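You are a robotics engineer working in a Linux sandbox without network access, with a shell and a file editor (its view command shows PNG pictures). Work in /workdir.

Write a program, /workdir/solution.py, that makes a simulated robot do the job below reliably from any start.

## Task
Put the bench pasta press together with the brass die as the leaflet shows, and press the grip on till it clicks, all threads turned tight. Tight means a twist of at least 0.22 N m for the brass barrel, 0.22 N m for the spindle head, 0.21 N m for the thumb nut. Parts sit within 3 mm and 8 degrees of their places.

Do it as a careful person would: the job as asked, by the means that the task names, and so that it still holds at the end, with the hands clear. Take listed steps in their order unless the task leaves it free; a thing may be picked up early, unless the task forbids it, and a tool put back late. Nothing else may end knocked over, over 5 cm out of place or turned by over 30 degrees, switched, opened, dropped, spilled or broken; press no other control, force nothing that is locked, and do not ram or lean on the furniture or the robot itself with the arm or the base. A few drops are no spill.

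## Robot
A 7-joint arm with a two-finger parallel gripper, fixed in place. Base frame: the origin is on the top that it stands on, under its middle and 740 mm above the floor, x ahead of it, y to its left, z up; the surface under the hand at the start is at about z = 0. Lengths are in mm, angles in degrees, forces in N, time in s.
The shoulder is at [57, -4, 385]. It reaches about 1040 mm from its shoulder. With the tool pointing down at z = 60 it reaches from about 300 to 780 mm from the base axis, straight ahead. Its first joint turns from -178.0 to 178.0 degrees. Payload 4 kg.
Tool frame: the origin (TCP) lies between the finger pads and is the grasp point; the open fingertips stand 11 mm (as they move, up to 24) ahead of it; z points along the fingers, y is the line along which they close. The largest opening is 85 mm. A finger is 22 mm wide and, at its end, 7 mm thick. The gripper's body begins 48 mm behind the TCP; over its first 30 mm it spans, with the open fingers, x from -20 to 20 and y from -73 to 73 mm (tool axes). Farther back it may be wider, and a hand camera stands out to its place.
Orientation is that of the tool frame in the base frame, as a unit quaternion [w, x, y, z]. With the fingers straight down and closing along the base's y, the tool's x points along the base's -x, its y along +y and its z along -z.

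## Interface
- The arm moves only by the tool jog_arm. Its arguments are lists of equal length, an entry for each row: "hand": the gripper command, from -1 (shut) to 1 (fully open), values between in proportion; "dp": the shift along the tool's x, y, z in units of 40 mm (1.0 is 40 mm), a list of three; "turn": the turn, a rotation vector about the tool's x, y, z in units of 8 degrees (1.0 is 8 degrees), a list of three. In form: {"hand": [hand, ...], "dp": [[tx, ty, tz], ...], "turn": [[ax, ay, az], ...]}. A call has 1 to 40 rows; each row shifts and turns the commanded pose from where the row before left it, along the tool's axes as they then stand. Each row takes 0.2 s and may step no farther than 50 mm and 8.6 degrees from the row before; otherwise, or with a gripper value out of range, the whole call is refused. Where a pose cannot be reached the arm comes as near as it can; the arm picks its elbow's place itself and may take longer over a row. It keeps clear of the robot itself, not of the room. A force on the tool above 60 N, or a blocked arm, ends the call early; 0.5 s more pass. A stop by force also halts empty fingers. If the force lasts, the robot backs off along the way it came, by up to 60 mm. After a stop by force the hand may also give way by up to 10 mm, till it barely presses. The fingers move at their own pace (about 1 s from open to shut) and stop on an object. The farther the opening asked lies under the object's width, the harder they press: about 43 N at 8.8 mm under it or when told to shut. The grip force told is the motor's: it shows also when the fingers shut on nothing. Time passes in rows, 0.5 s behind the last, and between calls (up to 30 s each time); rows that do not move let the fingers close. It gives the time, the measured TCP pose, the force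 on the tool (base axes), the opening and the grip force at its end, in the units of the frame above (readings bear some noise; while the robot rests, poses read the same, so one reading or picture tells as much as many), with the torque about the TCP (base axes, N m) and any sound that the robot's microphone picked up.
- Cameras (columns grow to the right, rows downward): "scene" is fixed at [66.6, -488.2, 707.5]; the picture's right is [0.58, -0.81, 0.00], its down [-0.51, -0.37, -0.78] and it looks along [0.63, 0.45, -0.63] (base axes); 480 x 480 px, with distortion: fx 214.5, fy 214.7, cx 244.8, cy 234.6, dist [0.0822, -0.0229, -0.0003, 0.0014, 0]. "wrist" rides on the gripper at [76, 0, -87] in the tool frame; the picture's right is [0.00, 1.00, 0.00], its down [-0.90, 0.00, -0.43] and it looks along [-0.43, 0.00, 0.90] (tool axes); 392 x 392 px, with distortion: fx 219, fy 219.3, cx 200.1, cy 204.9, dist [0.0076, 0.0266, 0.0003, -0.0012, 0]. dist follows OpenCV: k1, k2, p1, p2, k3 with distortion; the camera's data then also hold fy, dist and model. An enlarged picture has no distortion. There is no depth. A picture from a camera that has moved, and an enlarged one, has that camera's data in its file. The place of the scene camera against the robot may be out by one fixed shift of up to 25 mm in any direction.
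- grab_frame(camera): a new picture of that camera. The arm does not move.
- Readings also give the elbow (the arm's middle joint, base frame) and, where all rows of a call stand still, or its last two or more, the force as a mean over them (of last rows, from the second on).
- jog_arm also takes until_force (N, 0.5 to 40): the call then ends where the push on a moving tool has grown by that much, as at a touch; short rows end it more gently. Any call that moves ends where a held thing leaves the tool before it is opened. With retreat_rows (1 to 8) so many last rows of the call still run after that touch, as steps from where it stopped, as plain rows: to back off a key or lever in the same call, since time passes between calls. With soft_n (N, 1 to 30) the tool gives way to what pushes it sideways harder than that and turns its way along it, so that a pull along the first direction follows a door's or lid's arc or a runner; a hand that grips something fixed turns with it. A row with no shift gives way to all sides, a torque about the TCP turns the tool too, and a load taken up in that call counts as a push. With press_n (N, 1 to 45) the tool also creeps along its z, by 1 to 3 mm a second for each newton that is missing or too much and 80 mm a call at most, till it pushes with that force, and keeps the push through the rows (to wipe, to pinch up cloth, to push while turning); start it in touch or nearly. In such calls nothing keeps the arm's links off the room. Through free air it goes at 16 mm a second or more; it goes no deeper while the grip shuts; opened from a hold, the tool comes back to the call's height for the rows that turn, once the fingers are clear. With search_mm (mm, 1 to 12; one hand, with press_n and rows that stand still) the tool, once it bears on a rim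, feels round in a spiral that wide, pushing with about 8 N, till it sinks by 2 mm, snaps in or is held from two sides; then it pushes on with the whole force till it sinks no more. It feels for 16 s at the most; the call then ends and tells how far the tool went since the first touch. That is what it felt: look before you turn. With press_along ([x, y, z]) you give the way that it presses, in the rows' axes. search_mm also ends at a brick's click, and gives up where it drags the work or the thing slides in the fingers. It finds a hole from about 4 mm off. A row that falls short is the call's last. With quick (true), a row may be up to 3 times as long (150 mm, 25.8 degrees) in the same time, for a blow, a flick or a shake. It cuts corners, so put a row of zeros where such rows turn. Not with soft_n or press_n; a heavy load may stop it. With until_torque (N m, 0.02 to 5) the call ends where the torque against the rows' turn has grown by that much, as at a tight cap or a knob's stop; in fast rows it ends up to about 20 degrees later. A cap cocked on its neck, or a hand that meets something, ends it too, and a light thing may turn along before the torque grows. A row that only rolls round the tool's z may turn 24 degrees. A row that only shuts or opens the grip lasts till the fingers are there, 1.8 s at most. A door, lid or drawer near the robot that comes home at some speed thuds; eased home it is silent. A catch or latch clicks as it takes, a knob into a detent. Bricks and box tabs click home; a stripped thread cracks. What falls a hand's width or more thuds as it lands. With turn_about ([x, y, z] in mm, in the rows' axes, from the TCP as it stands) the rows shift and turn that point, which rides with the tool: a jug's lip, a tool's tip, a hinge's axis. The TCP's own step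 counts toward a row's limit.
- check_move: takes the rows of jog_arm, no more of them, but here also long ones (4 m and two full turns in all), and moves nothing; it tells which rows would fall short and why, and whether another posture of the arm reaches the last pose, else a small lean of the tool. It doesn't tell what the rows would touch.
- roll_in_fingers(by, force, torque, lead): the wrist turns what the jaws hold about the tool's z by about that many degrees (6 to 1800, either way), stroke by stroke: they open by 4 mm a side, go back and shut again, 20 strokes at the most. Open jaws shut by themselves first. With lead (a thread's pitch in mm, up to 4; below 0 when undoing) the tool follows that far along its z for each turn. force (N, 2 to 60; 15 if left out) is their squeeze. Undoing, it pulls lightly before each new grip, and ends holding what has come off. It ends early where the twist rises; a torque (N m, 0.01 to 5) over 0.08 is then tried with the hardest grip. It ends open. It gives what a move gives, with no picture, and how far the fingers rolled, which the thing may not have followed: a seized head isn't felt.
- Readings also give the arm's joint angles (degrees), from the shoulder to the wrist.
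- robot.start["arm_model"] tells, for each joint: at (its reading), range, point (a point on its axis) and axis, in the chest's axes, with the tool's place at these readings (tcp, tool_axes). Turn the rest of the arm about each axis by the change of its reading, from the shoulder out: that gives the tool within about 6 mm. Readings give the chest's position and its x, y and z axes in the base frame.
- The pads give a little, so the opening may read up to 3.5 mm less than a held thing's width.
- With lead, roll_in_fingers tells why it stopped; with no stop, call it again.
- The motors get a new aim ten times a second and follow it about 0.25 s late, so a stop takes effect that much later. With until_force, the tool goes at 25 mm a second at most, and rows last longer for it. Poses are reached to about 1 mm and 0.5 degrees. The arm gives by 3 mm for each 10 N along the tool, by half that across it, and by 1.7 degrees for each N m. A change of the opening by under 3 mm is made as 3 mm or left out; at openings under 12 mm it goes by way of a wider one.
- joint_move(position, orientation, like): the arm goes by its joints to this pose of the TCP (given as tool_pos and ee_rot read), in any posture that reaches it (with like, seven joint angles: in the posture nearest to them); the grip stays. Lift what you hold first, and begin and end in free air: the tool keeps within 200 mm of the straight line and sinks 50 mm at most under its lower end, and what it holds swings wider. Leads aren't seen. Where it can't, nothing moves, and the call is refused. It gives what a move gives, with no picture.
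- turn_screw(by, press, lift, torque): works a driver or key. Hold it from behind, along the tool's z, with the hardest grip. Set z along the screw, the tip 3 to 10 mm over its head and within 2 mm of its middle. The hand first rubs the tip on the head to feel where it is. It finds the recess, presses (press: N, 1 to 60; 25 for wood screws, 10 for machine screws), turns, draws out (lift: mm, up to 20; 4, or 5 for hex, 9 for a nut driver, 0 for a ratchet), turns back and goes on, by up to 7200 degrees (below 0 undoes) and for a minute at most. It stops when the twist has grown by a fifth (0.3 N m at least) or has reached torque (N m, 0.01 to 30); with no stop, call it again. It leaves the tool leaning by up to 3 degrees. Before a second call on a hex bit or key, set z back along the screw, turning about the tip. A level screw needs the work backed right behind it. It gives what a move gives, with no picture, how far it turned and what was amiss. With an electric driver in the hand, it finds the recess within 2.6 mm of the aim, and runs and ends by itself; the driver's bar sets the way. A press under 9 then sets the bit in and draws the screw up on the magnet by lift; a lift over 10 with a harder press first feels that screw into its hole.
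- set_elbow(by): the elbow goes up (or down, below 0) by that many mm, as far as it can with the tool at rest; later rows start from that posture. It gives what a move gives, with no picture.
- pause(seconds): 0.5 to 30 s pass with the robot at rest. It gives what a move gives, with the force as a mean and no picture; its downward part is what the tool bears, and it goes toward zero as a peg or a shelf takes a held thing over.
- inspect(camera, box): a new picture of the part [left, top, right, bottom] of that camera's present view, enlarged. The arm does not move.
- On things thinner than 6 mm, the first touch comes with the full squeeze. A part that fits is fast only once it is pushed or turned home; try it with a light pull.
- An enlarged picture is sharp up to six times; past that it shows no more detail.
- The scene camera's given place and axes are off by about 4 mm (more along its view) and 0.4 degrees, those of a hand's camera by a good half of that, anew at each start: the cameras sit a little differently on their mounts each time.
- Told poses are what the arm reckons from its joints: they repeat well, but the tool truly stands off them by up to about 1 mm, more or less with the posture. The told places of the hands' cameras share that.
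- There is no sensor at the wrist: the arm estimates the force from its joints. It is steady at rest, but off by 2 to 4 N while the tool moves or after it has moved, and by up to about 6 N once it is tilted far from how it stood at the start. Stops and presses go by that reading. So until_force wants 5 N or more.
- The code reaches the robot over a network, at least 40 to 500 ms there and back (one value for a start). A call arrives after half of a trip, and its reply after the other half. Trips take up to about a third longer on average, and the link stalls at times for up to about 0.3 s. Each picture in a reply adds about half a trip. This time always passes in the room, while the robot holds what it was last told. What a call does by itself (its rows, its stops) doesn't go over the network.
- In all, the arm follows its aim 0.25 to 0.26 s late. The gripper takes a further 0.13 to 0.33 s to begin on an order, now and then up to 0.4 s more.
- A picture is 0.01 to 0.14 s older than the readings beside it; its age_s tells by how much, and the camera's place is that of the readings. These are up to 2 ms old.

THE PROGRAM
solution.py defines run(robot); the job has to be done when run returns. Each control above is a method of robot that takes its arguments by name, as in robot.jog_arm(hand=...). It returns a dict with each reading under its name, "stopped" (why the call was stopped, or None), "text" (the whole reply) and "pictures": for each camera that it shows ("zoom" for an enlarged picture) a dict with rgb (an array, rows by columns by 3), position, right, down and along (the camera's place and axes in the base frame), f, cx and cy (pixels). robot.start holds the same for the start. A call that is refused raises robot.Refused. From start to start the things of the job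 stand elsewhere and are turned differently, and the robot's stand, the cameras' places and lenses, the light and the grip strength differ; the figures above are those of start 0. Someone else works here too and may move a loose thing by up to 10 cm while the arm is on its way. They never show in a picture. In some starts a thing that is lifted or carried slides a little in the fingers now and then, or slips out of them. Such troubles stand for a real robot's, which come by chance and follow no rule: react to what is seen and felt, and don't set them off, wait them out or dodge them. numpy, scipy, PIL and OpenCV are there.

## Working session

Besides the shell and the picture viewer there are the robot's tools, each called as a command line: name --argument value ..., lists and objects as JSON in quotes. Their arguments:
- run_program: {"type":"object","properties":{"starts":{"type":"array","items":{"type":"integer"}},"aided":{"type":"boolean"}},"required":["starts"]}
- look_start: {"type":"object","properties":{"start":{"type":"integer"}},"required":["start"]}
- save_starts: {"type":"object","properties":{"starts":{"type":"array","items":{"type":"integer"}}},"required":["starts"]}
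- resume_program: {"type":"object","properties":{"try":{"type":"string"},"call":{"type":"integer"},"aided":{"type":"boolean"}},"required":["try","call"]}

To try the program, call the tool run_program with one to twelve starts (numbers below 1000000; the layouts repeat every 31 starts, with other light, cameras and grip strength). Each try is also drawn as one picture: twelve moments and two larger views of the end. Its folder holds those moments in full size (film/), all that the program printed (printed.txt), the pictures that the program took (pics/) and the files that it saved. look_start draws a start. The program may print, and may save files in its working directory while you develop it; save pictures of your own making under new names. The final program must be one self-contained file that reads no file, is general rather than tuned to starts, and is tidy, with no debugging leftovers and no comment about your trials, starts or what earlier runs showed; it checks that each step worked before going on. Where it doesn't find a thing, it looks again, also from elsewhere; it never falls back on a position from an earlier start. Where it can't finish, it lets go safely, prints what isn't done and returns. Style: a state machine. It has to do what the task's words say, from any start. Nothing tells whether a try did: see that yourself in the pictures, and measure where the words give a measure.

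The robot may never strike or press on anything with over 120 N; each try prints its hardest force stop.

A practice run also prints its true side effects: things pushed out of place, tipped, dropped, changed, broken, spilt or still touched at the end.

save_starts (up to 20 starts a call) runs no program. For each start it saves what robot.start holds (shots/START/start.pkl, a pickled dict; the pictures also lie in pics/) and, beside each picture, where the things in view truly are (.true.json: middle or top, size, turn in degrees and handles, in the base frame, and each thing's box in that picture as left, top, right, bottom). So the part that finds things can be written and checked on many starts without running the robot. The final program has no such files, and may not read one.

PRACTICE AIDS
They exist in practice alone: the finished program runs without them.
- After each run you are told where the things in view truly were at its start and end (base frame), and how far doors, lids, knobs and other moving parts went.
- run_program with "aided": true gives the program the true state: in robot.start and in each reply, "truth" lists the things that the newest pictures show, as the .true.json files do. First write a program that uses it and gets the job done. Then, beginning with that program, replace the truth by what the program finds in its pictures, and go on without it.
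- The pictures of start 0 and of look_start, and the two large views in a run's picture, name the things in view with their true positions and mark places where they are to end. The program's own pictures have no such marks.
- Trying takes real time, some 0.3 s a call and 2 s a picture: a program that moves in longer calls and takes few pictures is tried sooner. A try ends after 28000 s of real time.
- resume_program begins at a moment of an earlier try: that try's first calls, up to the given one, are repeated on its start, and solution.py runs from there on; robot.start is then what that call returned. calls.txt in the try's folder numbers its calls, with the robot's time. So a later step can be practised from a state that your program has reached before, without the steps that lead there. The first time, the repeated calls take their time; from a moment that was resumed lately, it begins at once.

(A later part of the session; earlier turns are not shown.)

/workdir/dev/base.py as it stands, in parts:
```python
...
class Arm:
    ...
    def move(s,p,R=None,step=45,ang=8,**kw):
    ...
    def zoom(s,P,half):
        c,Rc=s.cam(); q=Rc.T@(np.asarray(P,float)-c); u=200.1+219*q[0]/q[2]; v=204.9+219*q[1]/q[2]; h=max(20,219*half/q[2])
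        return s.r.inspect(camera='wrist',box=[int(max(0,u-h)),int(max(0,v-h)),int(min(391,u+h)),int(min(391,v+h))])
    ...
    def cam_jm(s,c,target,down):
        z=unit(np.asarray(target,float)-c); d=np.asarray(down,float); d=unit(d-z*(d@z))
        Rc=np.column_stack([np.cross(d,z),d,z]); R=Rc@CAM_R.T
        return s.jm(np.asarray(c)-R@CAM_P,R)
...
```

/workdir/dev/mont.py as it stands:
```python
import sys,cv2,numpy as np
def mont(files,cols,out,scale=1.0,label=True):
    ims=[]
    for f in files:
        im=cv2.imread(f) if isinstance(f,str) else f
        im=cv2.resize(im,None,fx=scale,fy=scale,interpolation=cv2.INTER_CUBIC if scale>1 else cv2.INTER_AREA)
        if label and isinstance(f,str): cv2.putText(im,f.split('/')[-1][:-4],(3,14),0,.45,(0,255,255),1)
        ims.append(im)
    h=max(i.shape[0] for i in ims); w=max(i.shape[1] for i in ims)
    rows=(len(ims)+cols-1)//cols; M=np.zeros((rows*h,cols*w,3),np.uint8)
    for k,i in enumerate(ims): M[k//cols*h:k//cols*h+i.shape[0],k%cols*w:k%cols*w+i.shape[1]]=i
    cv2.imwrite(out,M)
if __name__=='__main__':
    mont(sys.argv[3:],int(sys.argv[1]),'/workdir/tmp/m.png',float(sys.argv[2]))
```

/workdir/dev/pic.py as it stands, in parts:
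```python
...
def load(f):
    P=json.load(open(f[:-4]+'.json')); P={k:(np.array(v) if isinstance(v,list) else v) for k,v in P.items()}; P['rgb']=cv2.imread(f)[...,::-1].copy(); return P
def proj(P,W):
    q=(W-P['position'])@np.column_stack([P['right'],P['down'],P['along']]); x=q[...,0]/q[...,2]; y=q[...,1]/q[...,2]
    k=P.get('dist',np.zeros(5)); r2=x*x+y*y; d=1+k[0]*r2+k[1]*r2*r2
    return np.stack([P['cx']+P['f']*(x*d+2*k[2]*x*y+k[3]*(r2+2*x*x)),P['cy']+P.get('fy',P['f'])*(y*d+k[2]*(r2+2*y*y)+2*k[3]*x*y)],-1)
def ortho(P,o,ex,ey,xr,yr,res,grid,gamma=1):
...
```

View /workdir/tmp/m.png

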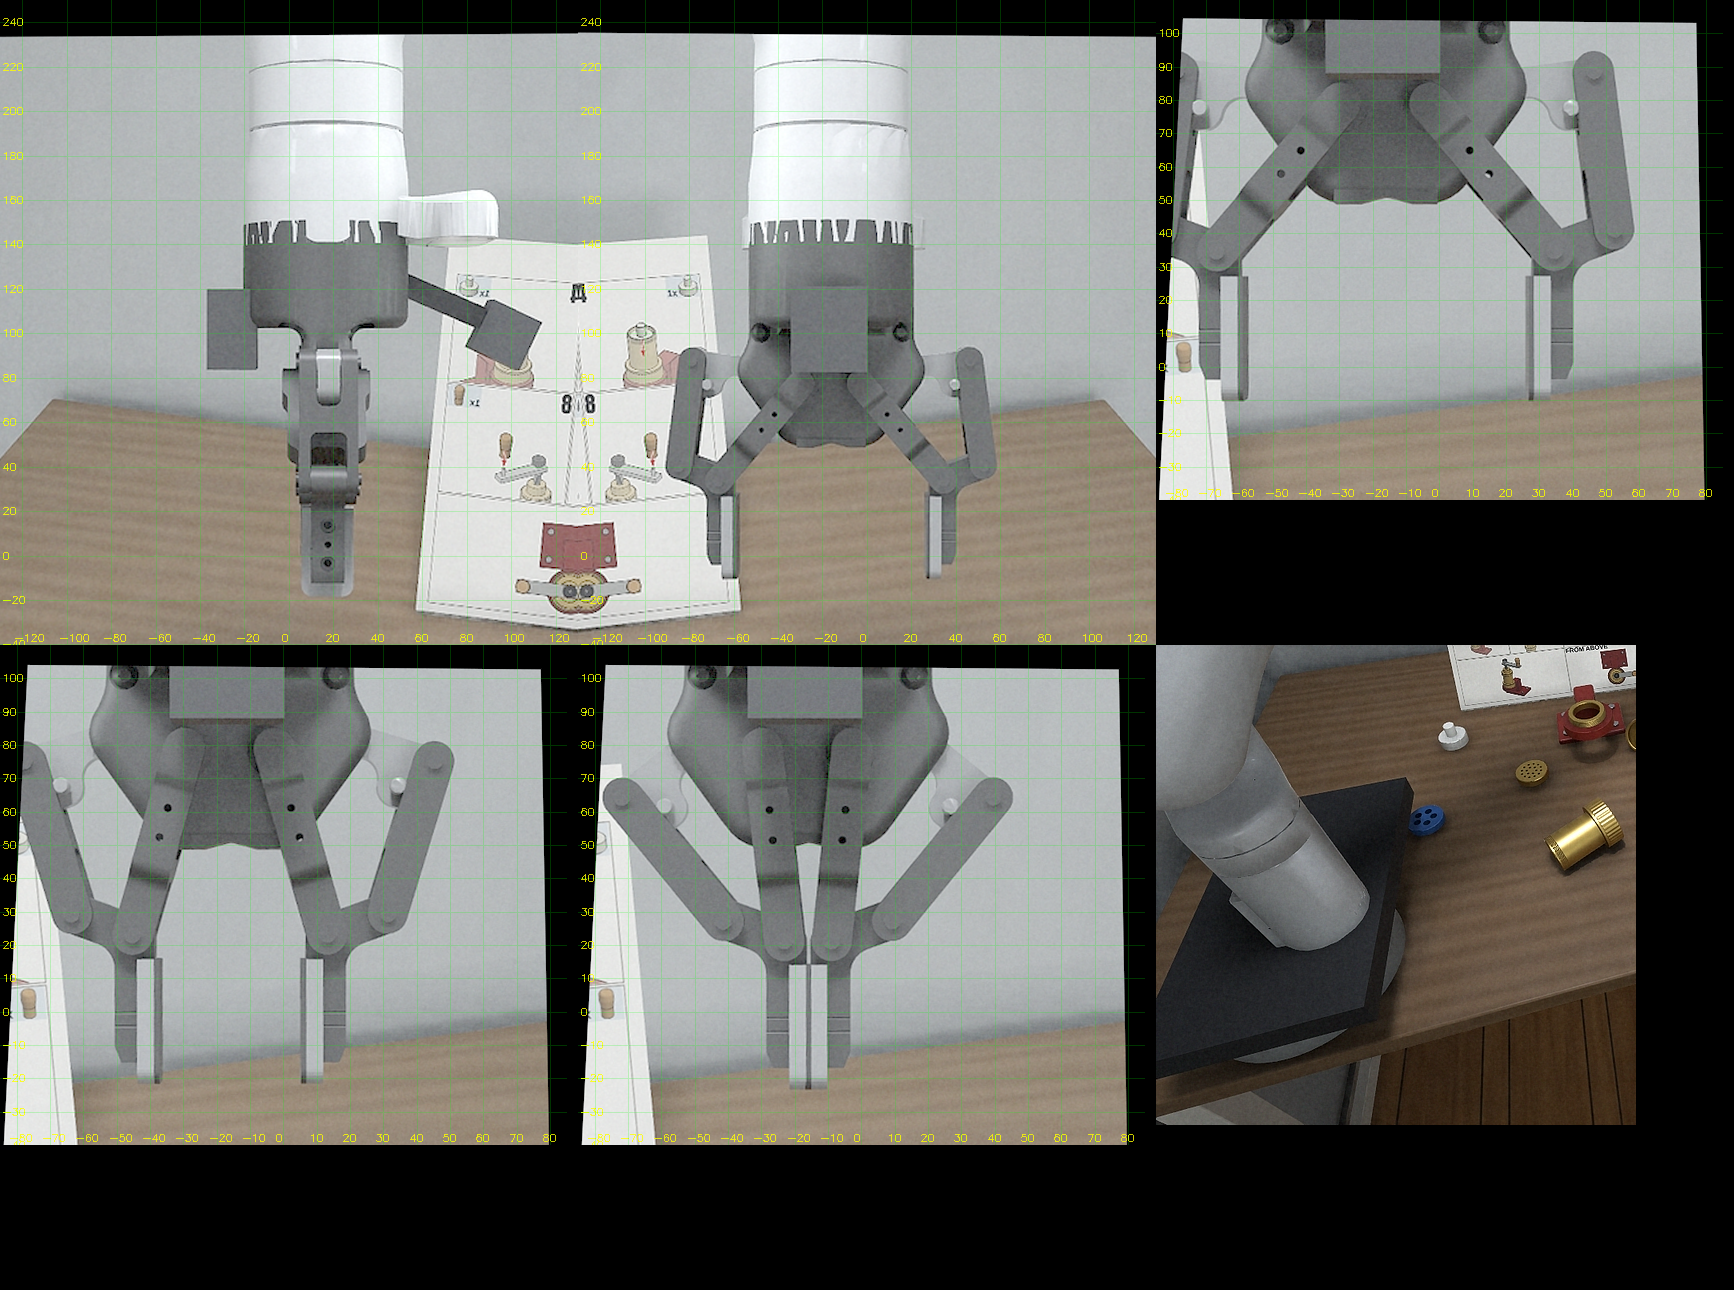

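```bash
cd /workdir
grep -A10 -E -- "--- (5|11|12|13) " layouts.txt | cut -c1-80 | grep -v leaflet | sed 's/\.0//g' | awk '{$1=$1};1' | tr '\n' ';' | sed 's/---/\n/g' | sed -E 's/\] \[[0-9, ]+\]/]/g'
cat dev/base.py dev/kin.py > solution.py; cat >> solution.py <<'EOF'
def run(robot):
    a=Arm(robot)
    def view(P,az,el,d,half,up=True):
        P=np.array(P,float); az,el=np.radians([az,el]); v=np.array([np.cos(az)*np.cos(el),np.sin(az)*np.cos(el),np.sin(el)])
        c=P+d*v; lift=np.array([0,0,max(0,230-c[2])])
        if a.cam_jm(c+lift,P+lift,[0,0,1 if up else -1]) is None: return
        if lift[2]: a.move(a.p-lift)
        robot.pause(seconds=.5); a.zoom(P,half); print('VIEW',P.tolist(),np.degrees([az,el]).round().tolist(),half)
        if lift[2]: a.move(a.p+lift)
    view([641,144,10],-140,5,220,20)
    view([541,183,14],-102,4,230,65)
    view([750,199,13],150,12,200,25)
    view([490,312,25],-118,21,200,45)
    view([495,321,19],62,69,250,60)
    view([354,92,33],23,45,220,60,False)
    view([354,92,33],-157,83,300,60)
    view([750,199,13],145,86,250,32)
    view([392,298,80],-65,0,260,55)
    view([392,330,50],-65,8,300,90)
    view([392,330,50],180,14,260,90)
    view([392,298,80],-140,40,200,55)
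    view([282,270,9],-30,6,200,35)
    view([148,403,21],-55,6,300,35)
    view([608,217,6],-140,40,220,50)
EOF
```

```text
 5 [254.9, 453.3, 358.9] [69.6, 27.1, 4.7, 79.8, -2.2,;blue die [120, 210, 9] 0 0;brass barrel [79, 508, 33] -111 97;brass die [167, 306, 9] -32 0;crank arm [602, 118, 14] 36 0;piston [339, 240, 21] 122 0;spindle head [789, 307, 19] -1 111;thumb nut [457, 260, 10] 121 0;wooden grip [533, 338, 13] 85 86;
 6 [254.8, 480.1, 307.3] [70.8, 32.7, 5.1, 80.1, -3, 6;--;
 11 [436.4, -144.7, 389.6] [13.4, 16.8, 45.9, 94.3, -1;brass barrel [280, -79, 33] -10 97;brass die [296, -185, 9] 104 0;crank arm [70, -409, 14] -26 0;piston [386, -187, 21] 160 0;spindle head [136, -284, 19] -70 111;thumb nut [219, -425, 10] 127 0;wooden grip [318, -540, 13] -98 86;
 12 [528.7, -179.5, 342.6] [3.8, 32.8, 42.2, 80.8, -22;brass barrel [700, 259, 33] 57 97;brass die [608, 339, 9] -7 0;crank arm [394, -158, 14] -57 0;crank rest [370, 66, 6] -135 0;piston [789, 383, 21] 60 0;spindle head [453, -20, 19] 75 111;thumb nut [607, 201, 10] -77 0;wooden grip [421, 269, 13] 75 86;
 13 [536.4, 133.9, 289.7] [-10.9, 39, -45.7, 85.5, 2;brass barrel [317, 6, 33] 68 97;brass die [340, 154, 9] 4 0;crank arm [624, 235, 14] 166 0;crank rest [592, 115, 6] 0 0;piston [220, 204, 21] 0 0;spindle head [679, 358, 19] -154 111;thumb nut [499, 161, 10] 174 0;wooden grip [761, 161, 13] 89 86;
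 14 [-47.1, 457.3, 361.4] [97.6, 24.4, -8.2, 84, 3.5,;
```

run_program --starts '[1]'

```text
start 1: the program ran to its end; ended at 126 s after 61 calls; force stops 1, the hardest at 65 N; side effects: none; picture: runs/007_start1/film.png
truly, at the start (base frame, mm): brass die middle [282.0, 270.0, 9.0], turned -134.0 degrees; piston middle [148.0, 403.0, 21.0], turned -80.0 degrees; crank arm middle [541.0, 183.0, 14.0], turned -12.0 degrees; brass barrel middle [354.0, 92.0, 33.0], turned -157.0 degrees; spindle head middle [495.0, 321.0, 19.0], turned 27.0 degrees; thumb nut middle [641.0, 144.0, 10.0], turned -93.0 degrees; wooden grip middle [750.0, 199.0, 13.0], turned 145.0 degrees; leaflet middle [370.0, 574.0, 133.0], turned -4.0 degrees; blue die middle [120.0, 210.0, 9.0], turned 0.0 degrees
truly, at the end (base frame, mm): brass die middle [282.0, 270.0, 9.0], turned -134.0 degrees; piston middle [148.0, 403.0, 21.0], turned -80.0 degrees; crank arm middle [541.0, 183.0, 14.0], turned -12.0 degrees; brass barrel middle [354.0, 92.0, 33.0], turned -157.0 degrees; spindle head middle [495.0, 321.0, 19.0], turned 27.0 degrees; thumb nut middle [641.0, 144.0, 10.0], turned -93.0 degrees; wooden grip middle [750.0, 199.0, 13.0], turned 145.0 degrees; crank rest middle [608.0, 217.0, 6.0], turned 8.0 degrees; leaflet middle [370.0, 574.0, 133.0], turned -4.0 degrees
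9  0.   0.2 -0.4 -0.2] None 8.2
move err [ 0.6 -0.3 -0.1] 0.1 None [-10.9, 69.8, -1.2, 86.6, -48.0, 78.9, -20.1] [-2.5, -0.8, -1.8]
VIEW [392.0, 298.0, 80.0] [-65.0, 0.0] 55
move err [-1.2  0.6  0.6] 0.2 None [-10.5, 51.8, -0.5, 91.3, -47.5, 88.0, -29.7] [-1.6, -1.6, -2.0]
jm [ 0.2 -0.4 -0.3] 0.1 [ -8.  50.   0.  90. -45.  82. -33.] [-0.2  0.1 -0.4 -0.2  0.4 -0.  -0.2] None 1.1
move err [-0.2  0.2  0.5] 0.34 None [-8.5, 65.7, -1.1, 87.8, -46.3, 72.7, -23.6] [-2.1, 0.1, -3.1]
VIEW [392.0, 330.0, 50.0] [-65.0, 8.0] 90
move err [-0.3  0.6 -0.1] 0.44 None [-8.3, 49.7, -1.0, 90.3, -44.5, 81.9, -33.5] [-2.1, 1.1, -2.2]
jm [0.2 0.2 0.3] 0.19 [ 97.  35.   0. 128.  70.  55.  21.] [-2.4  0.  -3.2 -0.2  0.6  1.7 -0.6] None 6.5
move err [-0.5 -0.7 -0.3] 0.19 None [97.7, 54.8, 0.4, 127.2, 84.1, 50.0, -2.7] [-1.5, -0.9, 0.6]
VIEW [392.0, 330.0, 50.0] [180.0, 14.0] 90
move err [0.5 0.1 0.3] 0.28 None [95.6, 34.7, -2.1, 127.9, 70.1, 55.6, 20.7] [0.9, -2.1, 0.5]
jm [-0.3  0.1  0.2] 0.19 [ 13.  32. -40. 137. 111.  23.  68.] [ 0.1 -0.1 -0.2  0.  -0.3  0.2 -0. ] None 4.4
move err [-0.3 -0.4 -0.3] 0.0 None [12.6, 37.5, -41.8, 137.9, 118.5, 28.7, 61.5] [-0.5, -1.1, 0.1]
VIEW [392.0, 298.0, 80.0] [-140.0, 40.0] 55
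move err [0.8 0.2 0.3] 0.2 None [13.3, 31.8, -39.7, 137.0, 111.2, 23.0, 67.8] [0.0, -0.8, -0.8]
jm [ 0.5 -0.2 -0.3] 0.42 [ 10.  51.   0.  88. -33.  92. -25.] [-0.6 -0.1 -1.   0.   0.5 -0.5 -0.8] None 8.0
move err [ 1.4  4.  54.3] 8.02 stopped in row 5: the force on the tool passed its limit at 65 N (the readings are from after the stop); the commanded pose is now the measured one [7.2, 70.7, -2.2, 83.2, -35.1, 82.8, -11.7] [-0.9, -2.8, 0.4]
VIEW [282.0, 270.0, 9.0] [-30.0, 6.0] 35
move err [1.3 6.2 0.5] 1.68 None [7.6, 48.8, -3.3, 85.6, -35.5, 98.2, -25.4] [-1.3, -0.4, -2.7]
jm [ 0.3 -0.5  0.2] 0.26 [  6.  39.   0. 126. -54.  67. -15.] [-0.2 -0.2 -0.2  0.1 -0.1 -0.2  0.1] None 2.5
move err [-1.2  0.7  0.1] 0.33 None [3.4, 67.9, -2.9, 120.2, -63.7, 52.5, 7.2] [0.2, -1.3, -1.0]
VIEW [148.0, 403.0, 21.0] [-55.0, 6.0] 35
move err [-0.3  0.4 -0. ] 0.62 None [4.9, 38.1, -1.3, 126.3, -53.9, 65.8, -15.2] [-1.8, -0.4, -3.3]
jm [ 0.5  0.4 -0.3] 0.28 [  13.   35.   -0.  112.  -46.   15. -110.] [ 0.8  0.1  1.3 -0.4 -0.4  0.9  0.5] None 5.5
move err [-0.2  0.2  0.9] 0.38 None [0.2, 48.2, -18.7, 113.2, -51.7, -2.6, -98.3] [-1.3, -1.6, -0.9]
VIEW [608.0, 217.0, 6.0] [-140.0, 40.0] 50
move err [-0.2 -0.8 -0.2] 0.18 None [14.6, 35.1, 2.3, 112.5, -50.7, 15.9, -105.9] [-1.4, -0.1, -1.6]
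```

```bash
cd /workdir; cat > dev/views.py <<'EOF'
import sys; sys.path.insert(0,'dev')
from pic import *
d=sys.argv[1]
F=sorted(glob.glob(d+'/pics/*zoom.png'))
L=[l for l in open(d+'/printed.txt') if l.startswith('VIEW')]
ims=[]
for i,(f,l) in enumerate(zip(F,L)):
    p,ae,h=eval(l[5:].replace('] ','],')); P=load(f); s=1 if P['down'][2]<0 else -1
    im=ortho(P,p,s*P['right'],-s*P['down'],(-h,h),(-h,h),h/235,5 if h<40 else 10,.7); cv2.putText(im,f[-12:-9],(40,15),0,.5,(255,255,255),1); ims.append(im)
mont(ims,4,'tmp/m.png')
EOF
python3 dev/views.py $(ls -d runs/* | tail -1)
```

```text
(no output)
```

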